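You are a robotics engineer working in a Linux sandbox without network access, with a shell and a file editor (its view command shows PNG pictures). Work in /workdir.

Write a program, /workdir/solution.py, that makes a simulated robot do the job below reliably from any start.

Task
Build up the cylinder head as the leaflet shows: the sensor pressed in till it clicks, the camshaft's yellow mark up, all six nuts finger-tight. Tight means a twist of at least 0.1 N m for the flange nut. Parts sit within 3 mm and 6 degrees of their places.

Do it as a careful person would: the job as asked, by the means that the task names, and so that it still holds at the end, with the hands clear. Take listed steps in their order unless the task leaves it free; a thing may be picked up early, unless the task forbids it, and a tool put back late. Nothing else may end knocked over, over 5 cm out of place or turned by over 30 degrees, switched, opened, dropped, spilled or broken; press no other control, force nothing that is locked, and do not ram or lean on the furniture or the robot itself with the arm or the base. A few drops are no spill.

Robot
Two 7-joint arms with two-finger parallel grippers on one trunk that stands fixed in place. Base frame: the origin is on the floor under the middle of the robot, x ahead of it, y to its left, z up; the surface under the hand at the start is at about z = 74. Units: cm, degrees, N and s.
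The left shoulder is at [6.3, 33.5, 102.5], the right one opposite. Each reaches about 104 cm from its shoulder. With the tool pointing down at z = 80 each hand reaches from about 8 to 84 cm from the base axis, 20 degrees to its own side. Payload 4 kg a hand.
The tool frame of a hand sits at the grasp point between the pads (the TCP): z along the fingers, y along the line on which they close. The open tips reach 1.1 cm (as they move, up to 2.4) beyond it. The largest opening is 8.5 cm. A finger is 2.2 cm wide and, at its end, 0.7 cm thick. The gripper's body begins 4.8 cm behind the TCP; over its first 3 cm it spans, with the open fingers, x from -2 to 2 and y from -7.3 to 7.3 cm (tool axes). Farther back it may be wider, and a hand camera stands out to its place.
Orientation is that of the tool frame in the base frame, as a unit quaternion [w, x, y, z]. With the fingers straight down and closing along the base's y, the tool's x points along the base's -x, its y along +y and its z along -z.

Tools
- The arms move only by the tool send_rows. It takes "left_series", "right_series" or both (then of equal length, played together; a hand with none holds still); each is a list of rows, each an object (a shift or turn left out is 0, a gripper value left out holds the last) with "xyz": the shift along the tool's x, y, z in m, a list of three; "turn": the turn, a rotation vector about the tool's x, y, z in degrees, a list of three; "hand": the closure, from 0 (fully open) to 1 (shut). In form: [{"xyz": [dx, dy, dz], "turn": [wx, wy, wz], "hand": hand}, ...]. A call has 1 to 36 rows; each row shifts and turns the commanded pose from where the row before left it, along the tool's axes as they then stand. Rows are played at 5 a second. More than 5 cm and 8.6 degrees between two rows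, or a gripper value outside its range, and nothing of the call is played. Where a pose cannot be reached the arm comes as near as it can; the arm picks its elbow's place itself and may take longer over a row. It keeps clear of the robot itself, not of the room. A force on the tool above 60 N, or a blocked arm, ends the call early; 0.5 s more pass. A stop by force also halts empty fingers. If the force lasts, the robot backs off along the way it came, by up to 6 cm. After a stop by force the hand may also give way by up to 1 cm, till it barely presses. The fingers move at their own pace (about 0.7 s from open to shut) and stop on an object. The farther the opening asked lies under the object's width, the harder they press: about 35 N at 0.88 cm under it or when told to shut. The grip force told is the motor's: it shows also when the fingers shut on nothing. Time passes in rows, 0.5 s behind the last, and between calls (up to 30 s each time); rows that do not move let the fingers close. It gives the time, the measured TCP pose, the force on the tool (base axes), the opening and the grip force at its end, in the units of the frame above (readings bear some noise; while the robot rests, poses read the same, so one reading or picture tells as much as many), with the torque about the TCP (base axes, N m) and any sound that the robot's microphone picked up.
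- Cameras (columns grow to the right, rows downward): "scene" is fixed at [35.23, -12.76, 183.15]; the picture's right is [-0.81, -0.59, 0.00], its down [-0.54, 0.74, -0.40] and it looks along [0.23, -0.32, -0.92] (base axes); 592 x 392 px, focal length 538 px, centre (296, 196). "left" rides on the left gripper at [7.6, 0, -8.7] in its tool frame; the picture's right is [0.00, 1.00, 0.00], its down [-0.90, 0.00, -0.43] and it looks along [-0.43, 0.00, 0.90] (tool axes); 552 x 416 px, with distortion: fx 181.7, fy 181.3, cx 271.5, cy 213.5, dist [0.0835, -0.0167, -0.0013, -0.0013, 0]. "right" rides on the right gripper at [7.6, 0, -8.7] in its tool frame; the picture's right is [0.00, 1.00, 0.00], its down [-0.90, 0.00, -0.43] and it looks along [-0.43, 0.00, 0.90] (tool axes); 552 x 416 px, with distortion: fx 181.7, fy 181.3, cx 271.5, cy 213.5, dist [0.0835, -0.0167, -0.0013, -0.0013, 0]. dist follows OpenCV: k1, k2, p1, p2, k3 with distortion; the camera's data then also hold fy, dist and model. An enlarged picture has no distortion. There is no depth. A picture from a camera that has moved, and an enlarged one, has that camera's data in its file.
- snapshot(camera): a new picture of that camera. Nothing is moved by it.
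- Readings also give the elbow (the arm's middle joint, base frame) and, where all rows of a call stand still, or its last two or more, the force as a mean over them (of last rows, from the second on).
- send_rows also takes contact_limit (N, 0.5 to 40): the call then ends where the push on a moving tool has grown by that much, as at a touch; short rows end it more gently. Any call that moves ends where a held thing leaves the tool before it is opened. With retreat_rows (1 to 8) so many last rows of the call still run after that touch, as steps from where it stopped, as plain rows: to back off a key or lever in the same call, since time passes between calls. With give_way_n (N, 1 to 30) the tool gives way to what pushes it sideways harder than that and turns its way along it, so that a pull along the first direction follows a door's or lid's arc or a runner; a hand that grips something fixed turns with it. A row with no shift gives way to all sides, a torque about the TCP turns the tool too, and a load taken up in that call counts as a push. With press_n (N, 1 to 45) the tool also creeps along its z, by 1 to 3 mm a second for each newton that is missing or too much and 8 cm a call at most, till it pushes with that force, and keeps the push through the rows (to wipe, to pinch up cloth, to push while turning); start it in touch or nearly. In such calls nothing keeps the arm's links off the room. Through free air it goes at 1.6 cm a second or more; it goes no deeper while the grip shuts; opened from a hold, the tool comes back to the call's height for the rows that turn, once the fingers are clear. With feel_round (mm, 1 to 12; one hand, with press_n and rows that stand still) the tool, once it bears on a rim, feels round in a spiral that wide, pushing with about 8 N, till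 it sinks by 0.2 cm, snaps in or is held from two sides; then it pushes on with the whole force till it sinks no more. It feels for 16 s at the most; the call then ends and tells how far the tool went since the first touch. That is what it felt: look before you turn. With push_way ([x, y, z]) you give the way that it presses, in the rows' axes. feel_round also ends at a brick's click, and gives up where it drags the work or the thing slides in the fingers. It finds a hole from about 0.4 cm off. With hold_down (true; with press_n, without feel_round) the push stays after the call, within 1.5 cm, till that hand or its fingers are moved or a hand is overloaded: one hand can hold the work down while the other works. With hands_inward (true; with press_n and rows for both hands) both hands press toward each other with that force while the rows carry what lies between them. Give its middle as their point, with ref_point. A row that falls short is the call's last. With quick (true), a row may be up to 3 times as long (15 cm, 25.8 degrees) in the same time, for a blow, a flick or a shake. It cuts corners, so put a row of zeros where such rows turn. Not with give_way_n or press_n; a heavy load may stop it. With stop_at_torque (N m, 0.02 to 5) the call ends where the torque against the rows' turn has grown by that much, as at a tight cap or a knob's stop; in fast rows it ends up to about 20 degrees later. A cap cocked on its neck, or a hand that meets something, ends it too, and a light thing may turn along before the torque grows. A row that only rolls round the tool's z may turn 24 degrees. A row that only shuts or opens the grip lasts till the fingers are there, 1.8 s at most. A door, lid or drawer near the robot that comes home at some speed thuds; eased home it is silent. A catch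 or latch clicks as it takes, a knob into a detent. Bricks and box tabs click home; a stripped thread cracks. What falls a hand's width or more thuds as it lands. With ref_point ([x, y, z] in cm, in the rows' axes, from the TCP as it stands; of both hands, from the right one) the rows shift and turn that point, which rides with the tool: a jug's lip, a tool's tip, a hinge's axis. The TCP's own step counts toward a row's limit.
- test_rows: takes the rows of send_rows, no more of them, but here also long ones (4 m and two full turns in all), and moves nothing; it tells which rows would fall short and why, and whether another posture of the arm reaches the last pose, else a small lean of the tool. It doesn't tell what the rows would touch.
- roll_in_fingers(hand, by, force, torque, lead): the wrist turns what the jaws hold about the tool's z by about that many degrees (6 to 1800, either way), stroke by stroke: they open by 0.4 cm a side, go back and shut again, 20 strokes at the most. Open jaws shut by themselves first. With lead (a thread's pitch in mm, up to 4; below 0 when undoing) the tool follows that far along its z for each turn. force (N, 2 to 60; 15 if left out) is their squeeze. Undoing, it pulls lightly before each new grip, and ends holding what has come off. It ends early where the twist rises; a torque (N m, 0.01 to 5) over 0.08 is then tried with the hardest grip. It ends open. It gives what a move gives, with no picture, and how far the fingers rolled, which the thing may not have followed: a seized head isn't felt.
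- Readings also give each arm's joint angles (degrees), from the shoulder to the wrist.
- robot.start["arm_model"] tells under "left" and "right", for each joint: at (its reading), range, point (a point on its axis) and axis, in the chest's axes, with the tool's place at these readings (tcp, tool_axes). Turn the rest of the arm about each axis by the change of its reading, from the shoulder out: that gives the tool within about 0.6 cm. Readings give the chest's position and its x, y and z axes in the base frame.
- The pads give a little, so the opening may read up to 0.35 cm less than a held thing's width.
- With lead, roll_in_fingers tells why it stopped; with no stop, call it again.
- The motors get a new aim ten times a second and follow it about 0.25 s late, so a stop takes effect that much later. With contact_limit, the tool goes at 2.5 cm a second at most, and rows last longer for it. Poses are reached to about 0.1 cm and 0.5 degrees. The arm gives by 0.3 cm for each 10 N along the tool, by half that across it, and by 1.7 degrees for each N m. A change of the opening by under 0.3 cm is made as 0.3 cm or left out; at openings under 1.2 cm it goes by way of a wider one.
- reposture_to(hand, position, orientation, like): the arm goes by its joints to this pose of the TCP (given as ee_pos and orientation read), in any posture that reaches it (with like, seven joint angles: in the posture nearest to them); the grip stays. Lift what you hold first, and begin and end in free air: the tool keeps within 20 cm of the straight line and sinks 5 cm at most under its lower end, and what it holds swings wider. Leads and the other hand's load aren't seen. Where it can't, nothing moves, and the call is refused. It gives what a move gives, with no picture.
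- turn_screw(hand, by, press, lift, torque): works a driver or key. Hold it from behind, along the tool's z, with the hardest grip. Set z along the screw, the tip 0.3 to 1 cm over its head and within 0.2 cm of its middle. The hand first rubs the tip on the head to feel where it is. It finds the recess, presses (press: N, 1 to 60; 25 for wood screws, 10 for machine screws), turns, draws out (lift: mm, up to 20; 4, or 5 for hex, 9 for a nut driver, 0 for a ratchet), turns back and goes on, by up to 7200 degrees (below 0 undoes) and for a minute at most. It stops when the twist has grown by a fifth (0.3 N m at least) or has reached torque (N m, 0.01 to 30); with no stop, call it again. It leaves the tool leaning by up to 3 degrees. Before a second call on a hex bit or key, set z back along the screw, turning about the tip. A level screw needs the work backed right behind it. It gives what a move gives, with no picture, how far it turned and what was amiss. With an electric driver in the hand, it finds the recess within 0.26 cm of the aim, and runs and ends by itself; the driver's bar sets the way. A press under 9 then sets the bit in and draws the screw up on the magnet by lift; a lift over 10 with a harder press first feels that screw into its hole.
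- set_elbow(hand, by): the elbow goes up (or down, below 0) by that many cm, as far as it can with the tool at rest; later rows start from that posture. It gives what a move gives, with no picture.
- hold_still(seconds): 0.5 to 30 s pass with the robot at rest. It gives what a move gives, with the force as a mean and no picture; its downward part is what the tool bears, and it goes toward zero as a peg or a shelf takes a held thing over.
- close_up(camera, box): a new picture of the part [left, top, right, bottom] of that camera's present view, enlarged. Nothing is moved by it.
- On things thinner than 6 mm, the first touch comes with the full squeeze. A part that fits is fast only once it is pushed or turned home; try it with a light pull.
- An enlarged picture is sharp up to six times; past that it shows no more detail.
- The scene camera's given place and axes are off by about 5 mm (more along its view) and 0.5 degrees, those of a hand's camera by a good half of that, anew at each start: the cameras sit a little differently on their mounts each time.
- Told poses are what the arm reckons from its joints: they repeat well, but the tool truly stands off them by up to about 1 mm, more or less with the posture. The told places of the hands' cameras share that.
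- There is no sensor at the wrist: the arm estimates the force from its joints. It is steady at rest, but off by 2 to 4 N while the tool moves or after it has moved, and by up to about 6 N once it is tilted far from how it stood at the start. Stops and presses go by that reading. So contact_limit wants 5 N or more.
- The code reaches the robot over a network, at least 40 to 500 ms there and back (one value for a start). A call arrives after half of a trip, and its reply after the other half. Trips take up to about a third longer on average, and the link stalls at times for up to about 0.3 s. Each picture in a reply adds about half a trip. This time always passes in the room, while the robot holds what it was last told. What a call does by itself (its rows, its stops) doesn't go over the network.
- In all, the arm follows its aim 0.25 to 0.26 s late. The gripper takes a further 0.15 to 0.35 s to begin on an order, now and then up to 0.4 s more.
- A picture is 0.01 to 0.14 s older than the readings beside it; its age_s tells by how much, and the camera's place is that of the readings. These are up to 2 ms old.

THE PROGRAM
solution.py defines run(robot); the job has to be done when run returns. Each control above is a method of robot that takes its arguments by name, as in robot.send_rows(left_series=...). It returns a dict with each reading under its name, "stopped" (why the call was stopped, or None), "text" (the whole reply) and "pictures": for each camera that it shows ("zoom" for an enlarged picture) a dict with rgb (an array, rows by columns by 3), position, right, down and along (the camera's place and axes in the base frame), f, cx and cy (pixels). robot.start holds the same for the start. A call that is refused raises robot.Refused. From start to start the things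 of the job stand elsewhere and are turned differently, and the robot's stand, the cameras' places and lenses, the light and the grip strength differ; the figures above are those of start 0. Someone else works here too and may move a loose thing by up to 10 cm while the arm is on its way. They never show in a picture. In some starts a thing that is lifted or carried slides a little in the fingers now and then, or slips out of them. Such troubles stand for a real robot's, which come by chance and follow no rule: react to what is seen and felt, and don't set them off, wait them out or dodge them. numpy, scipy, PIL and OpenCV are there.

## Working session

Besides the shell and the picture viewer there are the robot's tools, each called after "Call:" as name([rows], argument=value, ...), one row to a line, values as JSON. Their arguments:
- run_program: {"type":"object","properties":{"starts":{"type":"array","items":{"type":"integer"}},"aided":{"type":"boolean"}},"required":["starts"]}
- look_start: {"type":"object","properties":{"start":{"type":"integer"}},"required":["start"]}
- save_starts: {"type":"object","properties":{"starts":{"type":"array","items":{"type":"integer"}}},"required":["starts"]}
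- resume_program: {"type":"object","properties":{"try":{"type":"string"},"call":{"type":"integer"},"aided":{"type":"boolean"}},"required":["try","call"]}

Start 0 reads:
t: 0.0
left_ee_pos: [54.33, -1.93, 107.33]
left_orientation: [0.0, 0.0, 1.0, 0.0]
left_ft_force: [0.0, 0.0, 0.0]
left_ft_torque: [0.0, 0.0, 0.0]
left_width: 8.51
left_gripper_force: 0.1
left_joint angles: [32.6, 43.2, -9.6, 38.0, 6.6, 99.1, 141.4]
left_elbow: [30.52, 18.01, 133.19]
right_ee_pos: [40.31, -48.64, 113.74]
right_orientation: [0.0, 0.0, 1.0, 0.0]
right_ft_force: [0.0, 0.0, 0.0]
right_ft_torque: [0.0, 0.0, 0.0]
right_width: 8.51
right_gripper_force: 0.0
right_joint angles: [11.1, 9.6, 44.4, 81.5, -6.7, 91.6, -147.3]
right_elbow: [13.5, -32.31, 143.88]
chest position: [-0.02, 0.0, 102.48]
chest axes: [[1.0, 0.0, 0.0], [0.0, 1.0, 0.0], [0.0, 0.0, 1.0]]
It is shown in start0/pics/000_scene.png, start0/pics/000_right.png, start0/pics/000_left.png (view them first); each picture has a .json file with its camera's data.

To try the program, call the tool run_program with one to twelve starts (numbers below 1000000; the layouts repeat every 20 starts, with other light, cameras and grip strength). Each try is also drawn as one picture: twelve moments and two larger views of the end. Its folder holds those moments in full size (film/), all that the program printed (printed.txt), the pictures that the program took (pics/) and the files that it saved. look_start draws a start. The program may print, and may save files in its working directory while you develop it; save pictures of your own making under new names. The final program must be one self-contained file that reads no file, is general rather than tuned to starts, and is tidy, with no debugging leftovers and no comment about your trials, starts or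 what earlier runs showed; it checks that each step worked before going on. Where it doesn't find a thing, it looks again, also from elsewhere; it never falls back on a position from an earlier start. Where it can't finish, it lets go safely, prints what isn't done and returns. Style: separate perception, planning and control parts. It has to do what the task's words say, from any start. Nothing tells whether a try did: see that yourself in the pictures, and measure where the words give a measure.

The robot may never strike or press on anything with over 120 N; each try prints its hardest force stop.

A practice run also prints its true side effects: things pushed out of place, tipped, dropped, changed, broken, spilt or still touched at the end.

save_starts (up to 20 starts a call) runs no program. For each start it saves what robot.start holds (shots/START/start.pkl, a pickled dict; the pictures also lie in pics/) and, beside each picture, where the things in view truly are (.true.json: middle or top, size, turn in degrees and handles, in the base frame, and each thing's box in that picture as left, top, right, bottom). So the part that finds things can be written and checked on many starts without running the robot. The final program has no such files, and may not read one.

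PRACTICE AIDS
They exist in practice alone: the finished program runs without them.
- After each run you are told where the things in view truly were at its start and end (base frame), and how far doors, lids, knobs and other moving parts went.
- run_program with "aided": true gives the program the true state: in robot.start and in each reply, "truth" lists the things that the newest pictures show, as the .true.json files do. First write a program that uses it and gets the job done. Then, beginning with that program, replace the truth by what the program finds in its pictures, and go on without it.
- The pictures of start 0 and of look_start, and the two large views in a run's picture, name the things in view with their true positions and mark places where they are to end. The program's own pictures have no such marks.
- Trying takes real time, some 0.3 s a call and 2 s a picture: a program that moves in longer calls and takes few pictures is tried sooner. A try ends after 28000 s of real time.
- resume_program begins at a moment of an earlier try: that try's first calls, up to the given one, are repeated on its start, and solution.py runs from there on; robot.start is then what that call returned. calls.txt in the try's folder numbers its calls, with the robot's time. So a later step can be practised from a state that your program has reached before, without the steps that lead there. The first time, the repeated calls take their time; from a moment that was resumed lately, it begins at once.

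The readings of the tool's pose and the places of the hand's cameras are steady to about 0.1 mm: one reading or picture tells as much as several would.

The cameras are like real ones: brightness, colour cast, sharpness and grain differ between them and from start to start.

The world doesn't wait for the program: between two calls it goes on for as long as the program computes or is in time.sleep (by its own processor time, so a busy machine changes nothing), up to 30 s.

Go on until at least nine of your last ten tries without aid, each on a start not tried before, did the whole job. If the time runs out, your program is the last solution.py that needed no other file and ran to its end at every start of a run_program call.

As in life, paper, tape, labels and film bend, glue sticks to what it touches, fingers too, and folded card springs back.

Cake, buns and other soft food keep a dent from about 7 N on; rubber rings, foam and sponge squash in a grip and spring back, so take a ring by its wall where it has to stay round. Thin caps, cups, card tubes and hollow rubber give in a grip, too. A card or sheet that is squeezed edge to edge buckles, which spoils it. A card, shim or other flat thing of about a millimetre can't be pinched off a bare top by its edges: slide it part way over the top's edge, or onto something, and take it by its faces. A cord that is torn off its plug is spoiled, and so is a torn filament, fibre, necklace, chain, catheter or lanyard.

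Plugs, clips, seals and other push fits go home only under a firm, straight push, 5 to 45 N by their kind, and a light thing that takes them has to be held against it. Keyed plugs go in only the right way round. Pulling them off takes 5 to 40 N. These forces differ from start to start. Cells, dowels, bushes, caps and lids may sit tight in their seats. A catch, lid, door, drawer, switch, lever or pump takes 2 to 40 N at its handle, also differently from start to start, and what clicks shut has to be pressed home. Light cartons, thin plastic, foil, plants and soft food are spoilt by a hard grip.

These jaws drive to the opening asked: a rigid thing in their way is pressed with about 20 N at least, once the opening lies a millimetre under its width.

```bash
cd /workdir; ls -laR . | head -50; cat start0/pics/*.json; nproc; free -g; python -V; pip list 2>/dev/null | head -50
```

```text
.:
total 16
drwxr-xr-x  4 agent agent 4096 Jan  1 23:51 .
drwxr-xr-x 22 root  root  4096 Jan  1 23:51 ..
drwxr-xr-x  2 agent agent 4096 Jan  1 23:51 pics
drwxr-xr-x  3 agent agent 4096 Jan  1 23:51 start0

./pics:
total 8
drwxr-xr-x 2 agent agent 4096 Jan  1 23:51 .
drwxr-xr-x 4 agent agent 4096 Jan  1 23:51 ..

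./start0:
total 12
drwxr-xr-x 3 agent agent 4096 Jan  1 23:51 .
drwxr-xr-x 4 agent agent 4096 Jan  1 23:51 ..
drwxr-xr-x 2 agent agent 4096 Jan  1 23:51 pics

./start0/pics:
total 1080
drwxr-xr-x 2 agent agent   4096 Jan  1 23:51 .
drwxr-xr-x 3 agent agent   4096 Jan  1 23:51 ..
-rw-r--r-- 1 agent agent    274 Jan  1  1970 000_left.json
-rw-r--r-- 1 agent agent 339645 Jan  1  1970 000_left.png
-rw-r--r-- 1 agent agent    275 Jan  1  1970 000_right.json
-rw-r--r-- 1 agent agent 336807 Jan  1  1970 000_right.png
-rw-r--r-- 1 agent agent    197 Jan  1  1970 000_scene.json
-rw-r--r-- 1 agent agent 401833 Jan  1  1970 000_scene.png
{"position": [46.67, -1.91, 116.05], "right": [0.0001, 1.0, -0.0008], "down": [0.9022, 0.0003, 0.4314], "along": [0.4314, -0.0008, -0.9022], "f": 181.7, "cx": 271.5, "cy": 213.5, "fy": 181.3, "dist": [0.0835, -0.0167, -0.0013, -0.0013, 0], "model": "radial", "age_s": 0.021}{"position": [32.65, -48.7, 122.38], "right": [-0.0002, 1.0, -0.0002], "down": [0.9019, 0.0002, 0.4319], "along": [0.4319, -0.0001, -0.9019], "f": 181.7, "cx": 271.5, "cy": 213.5, "fy": 181.3, "dist": [0.0835, -0.0167, -0.0013, -0.0013, 0], "model": "radial", "age_s": 0.013}{"position": [35.23, -12.76, 183.15], "right": [-0.8079, -0.5893, 0.0], "down": [-0.5413, 0.7421, -0.3954], "along": [0.233, -0.3195, -0.9185], "f": 538.5, "cx": 296.0, "cy": 196.0, "age_s": 0.092}2
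               total        used        free      shared  buff/cache   available
Mem:               3           0           3           0           0           3
Swap:              0           0           0
Python 3.13.15
```

View /workdir/start0/pics/000_scene.png

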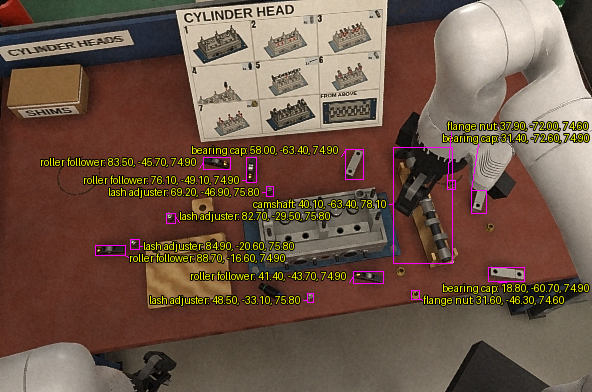

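View /workdir/start0/pics/000_right.png

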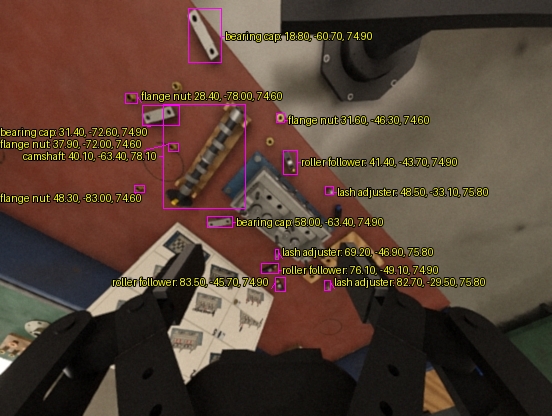

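View /workdir/start0/pics/000_left.png

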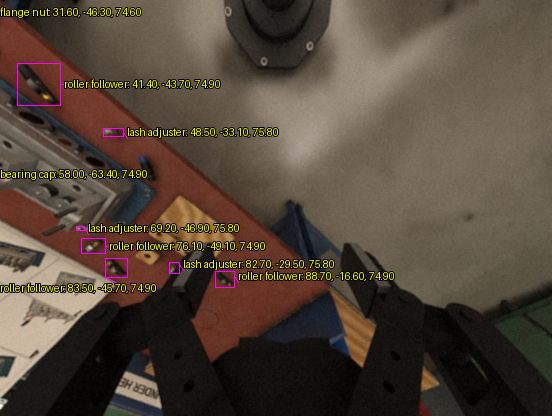

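Call:
save_starts(starts=[0,1,2,3,4,5,6,7,8,9,10,11,12,13,14,15,16,17,18,19])

```text
shots/0: start.pkl, pics/000_scene.true.json, pics/000_right.true.json, pics/000_left.true.json
shots/1: start.pkl, pics/000_scene.true.json, pics/000_right.true.json, pics/000_left.true.json
shots/2: start.pkl, pics/000_scene.true.json, pics/000_right.true.json, pics/000_left.true.json
shots/3: start.pkl, pics/000_scene.true.json, pics/000_right.true.json, pics/000_left.true.json
shots/4: start.pkl, pics/000_scene.true.json, pics/000_right.true.json, pics/000_left.true.json
shots/5: start.pkl, pics/000_scene.true.json, pics/000_right.true.json, pics/000_left.true.json
shots/6: start.pkl, pics/000_scene.true.json, pics/000_right.true.json, pics/000_left.true.json
shots/7: start.pkl, pics/000_scene.true.json, pics/000_right.true.json, pics/000_left.true.json
shots/8: start.pkl, pics/000_scene.true.json, pics/000_right.true.json, pics/000_left.true.json
shots/9: start.pkl, pics/000_scene.true.json, pics/000_right.true.json, pics/000_left.true.json
shots/10: start.pkl, pics/000_scene.true.json, pics/000_right.true.json, pics/000_left.true.json
shots/11: start.pkl, pics/000_scene.true.json, pics/000_right.true.json, pics/000_left.true.json
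shots/12: start.pkl, pics/000_scene.true.json, pics/000_right.true.json, pics/000_left.true.json
shots/13: start.pkl, pics/000_scene.true.json, pics/000_right.true.json, pics/000_left.true.json
shots/14: start.pkl, pics/000_scene.true.json, pics/000_right.true.json, pics/000_left.true.json
shots/15: start.pkl, pics/000_scene.true.json, pics/000_right.true.json, pics/000_left.true.json
shots/16: start.pkl, pics/000_scene.true.json, pics/000_right.true.json, pics/000_left.true.json
shots/17: start.pkl, pics/000_scene.true.json, pics/000_right.true.json, pics/000_left.true.json
shots/18: start.pkl, pics/000_scene.true.json, pics/000_right.true.json, pics/000_left.true.json
shots/19: start.pkl, pics/000_scene.true.json, pics/000_right.true.json, pics/000_left.true.json
```

```bash
cd /workdir; ls -R shots | head -40; python -c "
import numpy, scipy, cv2, PIL
print(numpy.__version__, scipy.__version__, cv2.__version__, PIL.__version__)
"; python -c "import matplotlib; print(matplotlib.__version__)"; python -c "import torch"; python -c "import sklearn"; python -c "import numba"; which gcc g++ cc
```

```text
shots:
0
1
10
11
12
13
14
15
16
17
18
19
2
3
4
5
6
7
8
9

shots/0:
pics
start.pkl

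shots/0/pics:
000_left.json
000_left.png
000_left.true.json
000_right.json
000_right.png
000_right.true.json
000_scene.json
000_scene.png
000_scene.true.json

shots/1:
pics
start.pkl
2.3.5 1.16.1 4.12.0 12.3.0Traceback (most recent call last):
  File "<string>", line 1, in <module>
    import matplotlib; print(matplotlib.__version__)
    ^^^^^^^^^^^^^^^^^
ModuleNotFoundError: No module named 'matplotlib'
Traceback (most recent call last):
  File "<string>", line 1, in <module>
    import torch
ModuleNotFoundError: No module named 'torch'
Traceback (most recent call last):
  File "<string>", line 1, in <module>
    import sklearn
ModuleNotFoundError: No module named 'sklearn'
Traceback (most recent call last):
  File "<string>", line 1, in <module>
    import numba
ModuleNotFoundError: No module named 'numba'
which: no gcc in (/usr/local/sbin:/usr/local/bin:/usr/sbin:/usr/bin:/sbin:/bin)
which: no g++ in (/usr/local/sbin:/usr/local/bin:/usr/sbin:/usr/bin:/sbin:/bin)
which: no cc in (/usr/local/sbin:/usr/local/bin:/usr/sbin:/usr/bin:/sbin:/bin)
```

```bash
cd /workdir; cat shots/0/pics/000_scene.true.json; echo; python -c "
import pickle
d=pickle.load(open('shots/0/start.pkl','rb'))
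for k,v in d.items():
    if k=='pictures':
        for c,p in v.items(): print(c,{a:(b if a!='rgb' else b.shape) for a,b in p.items()})
    else: print(k,':',v)
"
```

```text
{"time_s": 0.0, "things": [{"name": "lash adjuster", "centre": [69.2, -46.9, 75.8], "size": [1.2, 1.2, 3.6], "yaw": 1.0, "tilt": 0, "foot_top_z": [74.0, 77.6], "box": [266, 186, 273, 196]}, {"name": "roller follower", "centre": [76.1, -49.1, 74.9], "size": [1.4, 5.9, 1.7], "yaw": -150.0, "tilt": 0, "foot_top_z": [74.0, 75.7], "box": [246, 157, 256, 182]}, {"name": "lash adjuster", "centre": [82.7, -29.5, 75.8], "size": [1.2, 1.2, 3.6], "yaw": 74.0, "tilt": 0, "foot_top_z": [74.0, 77.6], "box": [166, 213, 175, 223]}, {"name": "roller follower", "centre": [83.5, -45.7, 74.9], "size": [1.4, 5.9, 1.7], "yaw": -69.0, "tilt": 0, "foot_top_z": [74.0, 75.7], "box": [203, 157, 230, 169]}, {"name": "lash adjuster", "centre": [84.9, -20.6, 75.8], "size": [1.2, 1.2, 3.6], "yaw": 0.0, "tilt": 0, "foot_top_z": [74.0, 77.6], "box": [130, 239, 139, 249]}, {"name": "roller follower", "centre": [88.7, -16.6, 74.9], "size": [1.4, 5.9, 1.7], "yaw": 130.0, "tilt": 0, "foot_top_z": [74.0, 75.7], "box": [95, 245, 125, 255]}, {"name": "lash adjuster", "centre": [48.5, -33.1, 75.8], "size": [1.2, 1.2, 3.6], "yaw": 163.0, "tilt": 0, "foot_top_z": [74.0, 77.6], "box": [307, 293, 313, 302]}, {"name": "roller follower", "centre": [41.4, -43.7, 74.9], "size": [1.4, 5.9, 1.7], "yaw": 115.0, "tilt": 0, "foot_top_z": [74.0, 75.7], "box": [353, 271, 383, 283]}, {"name": "camshaft", "centre": [40.1, -63.4, 78.1], "size": [26.5, 6.6, 6.6], "yaw": 139.0, "tilt": 0, "foot_top_z": [74.8, 81.4], "box": [393, 147, 452, 263]}, {"name": "bearing cap", "centre": [58.0, -63.4, 74.9], "size": [1.8, 6.6, 1.8], "yaw": 12.0, "tilt": 0, "foot_top_z":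 [74.0, 75.8], "box": [345, 149, 363, 179]}, {"name": "bearing cap", "centre": [18.8, -60.7, 74.9], "size": [1.8, 6.6, 1.8], "yaw": -61.0, "tilt": 0, "foot_top_z": [74.0, 75.8], "box": [488, 267, 524, 281]}, {"name": "bearing cap", "centre": [31.4, -72.6, 74.9], "size": [1.8, 6.6, 1.8], "yaw": 14.0, "tilt": 0, "foot_top_z": [74.0, 75.8], "box": [471, 190, 486, 213]}, {"name": "flange nut", "centre": [37.9, -72.0, 74.6], "size": [1.7, 1.7, 1.1], "yaw": 128.0, "tilt": 0, "foot_top_z": [74.0, 75.1], "box": [447, 180, 455, 189]}, {"name": "flange nut", "centre": [28.4, -78.0, 74.6], "size": [1.7, 1.7, 1.1], "yaw": -103.0, "tilt": 0, "foot_top_z": [74.0, 75.1]}, {"name": "flange nut", "centre": [48.3, -83.0, 74.6], "size": [1.7, 1.7, 1.1], "yaw": -147.0, "tilt": 0, "foot_top_z": [74.0, 75.1]}, {"name": "flange nut", "centre": [31.6, -46.3, 74.6], "size": [1.7, 1.7, 1.1], "yaw": -125.0, "tilt": 0, "foot_top_z": [74.0, 75.1], "box": [411, 290, 419, 299]}]}
stopped : None
text : t: 0.0
left_ee_pos: [54.33, -1.93, 107.33]
left_orientation: [0.0, 0.0, 1.0, 0.0]
left_ft_force: [0.0, 0.0, 0.0]
left_ft_torque: [0.0, 0.0, 0.0]
left_width: 8.51
left_gripper_force: 0.1
left_joint angles: [32.6, 43.2, -9.6, 38.0, 6.6, 99.1, 141.4]
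left_elbow: [30.52, 18.01, 133.19]
right_ee_pos: [40.31, -48.64, 113.74]
right_orientation: [0.0, 0.0, 1.0, 0.0]
right_ft_force: [0.0, 0.0, 0.0]
right_ft_torque: [0.0, 0.0, 0.0]
right_width: 8.51
right_gripper_force: 0.0
right_joint angles: [11.1, 9.6, 44.4, 81.5, -6.7, 91.6, -147.3]
right_elbow: [13.5, -32.31, 143.88]
chest position: [-0.02, 0.0, 102.48]
chest axes: [[1.0, 0.0, 0.0], [0.0, 1.0, 0.0], [0.0, 0.0, 1.0]]
t : 0.0
left_ee_pos : [54.33, -1.93, 107.33]
left_orientation : [0.0, 0.0, 1.0, 0.0]
left_ft_force : [0.0, 0.0, 0.0]
left_ft_torque : [0.0, 0.0, 0.0]
left_width : 8.51
left_gripper_force : 0.1
left_joint angles : [32.6, 43.2, -9.6, 38.0, 6.6, 99.1, 141.4]
left_elbow : [30.52, 18.01, 133.19]
right_ee_pos : [40.31, -48.64, 113.74]
right_orientation : [0.0, 0.0, 1.0, 0.0]
right_ft_force : [0.0, 0.0, 0.0]
right_ft_torque : [0.0, 0.0, 0.0]
right_width : 8.51
right_gripper_force : 0.0
right_joint angles : [11.1, 9.6, 44.4, 81.5, -6.7, 91.6, -147.3]
right_elbow : [13.5, -32.31, 143.88]
chest position : [-0.02, 0.0, 102.48]
chest axes : [[1.0, 0.0, 0.0], [0.0, 1.0, 0.0], [0.0, 0.0, 1.0]]
scene {'position': array([ 35.23, -12.76, 183.15]), 'right': array([-0.8079, -0.5893,  0.    ]), 'down': array([-0.5413,  0.7421, -0.3954]), 'along': array([ 0.233 , -0.3195, -0.9185]), 'f': 538.5, 'cx': 296.0, 'cy': 196.0, 'age_s': 0.092, 'rgb': (392, 592, 3)}
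right {'position': array([ 32.65, -48.7 , 122.38]), 'right': array([-2.e-04,  1.e+00, -2.e-04]), 'down': array([9.019e-01, 2.000e-04, 4.319e-01]), 'along': array([ 4.319e-01, -1.000e-04, -9.019e-01]), 'f': 181.7, 'cx': 271.5, 'cy': 213.5, 'fy': 181.3, 'dist': array([ 0.0835, -0.0167, -0.0013, -0.0013,  0.    ]), 'model': 'radial', 'age_s': 0.013, 'rgb': (416, 552, 3)}
left {'position': array([ 46.67,  -1.91, 116.05]), 'right': array([ 1.e-04,  1.e+00, -8.e-04]), 'down': array([9.022e-01, 3.000e-04, 4.314e-01]), 'along': array([ 4.314e-01, -8.000e-04, -9.022e-01]), 'f': 181.7, 'cx': 271.5, 'cy': 213.5, 'fy': 181.3, 'dist': array([ 0.0835, -0.0167, -0.0013, -0.0013,  0.    ]), 'model': 'radial', 'age_s': 0.021, 'rgb': (416, 552, 3)}
arm_model : {'left': {'at': [32.61, 43.22, -9.64, 37.98, 6.65, 99.14, 141.39], 'range': [[-175.0, 175.0], [-126.0, 126.0], [-175.0, 175.0], [2.0, 145.0], [-175.0, 175.0], [-117.0, 117.0], [-175.0, 175.0]], 'point': [[6.0, 33.0, -12.84], [6.29, 33.45, 0.0], [18.77, 26.22, 15.33], [30.5, 17.97, 30.73], [46.18, 4.65, 34.12], [54.34, -1.89, 35.8], [54.33, -1.91, 19.06]], 'axis': [[0.0, 0.0, -1.0], [0.5389, 0.8423, 0.0], [0.5769, -0.3691, 0.7287], [0.6341, 0.7647, -0.1147], [0.7716, -0.616, 0.1589], [0.624, 0.7815, -0.0004], [-0.0002, -0.0003, -1.0]], 'slides': [False, False, False, False, False, False, False], 'tcp': [54.32, -1.92, 4.85], 'tool_axes': [[-1.0, 0.0, 0.0002], [0.0, 1.0, -0.0003], [-0.0002, -0.0003, -1.0]]}, 'right': {'at': [11.14, 9.63, 44.38, 81.49, -6.74, 91.56, -147.34], 'range': [[-175.0, 175.0], [-126.0, 126.0], [-175.0, 175.0], [2.0, 145.0], [-175.0, 175.0], [-117.0, 117.0], [-175.0, 175.0]], 'point': [[6.0, -33.0, -12.84], [6.1, -33.53, 0.0], [9.68, -33.47, 20.74], [13.48, -32.26, 41.41], [31.37, -42.97, 41.91], [40.29, -48.67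, 42.2], [40.31, -48.65, 25.45]], 'axis': [[0.0, 0.0, 1.0], [-0.1932, 0.9812, 0.0], [-0.1642, -0.0323, -0.9859], [0.5385, 0.8345, -0.117], [-0.8417, 0.5393, -0.0275], [0.5395, 0.842, 0.0003], [-0.0003, -0.0001, 1.0]], 'slides': [False, False, False, False, False, False, False], 'tcp': [40.31, -48.65, 11.25], 'tool_axes': [[-1.0, -0.0002, -0.0003], [-0.0002, 1.0, 0.0001], [0.0003, 0.0001, -1.0]]}}
```

```bash
cd /workdir; mkdir -p v; python -c "
from PIL import Image
for k in range(0,20,4):
    W=Image.new('RGB',(592*2*3//2,392*2*3//2))
    for i in range(4):
        im=Image.open(f'shots/{k+i}/pics/000_scene.png').resize((888,588),Image.LANCZOS)
        W.paste(im,((i%2)*888,(i//2)*588))
    W.save(f'v/m{k}.png')
"
```

```text
(no output)
```

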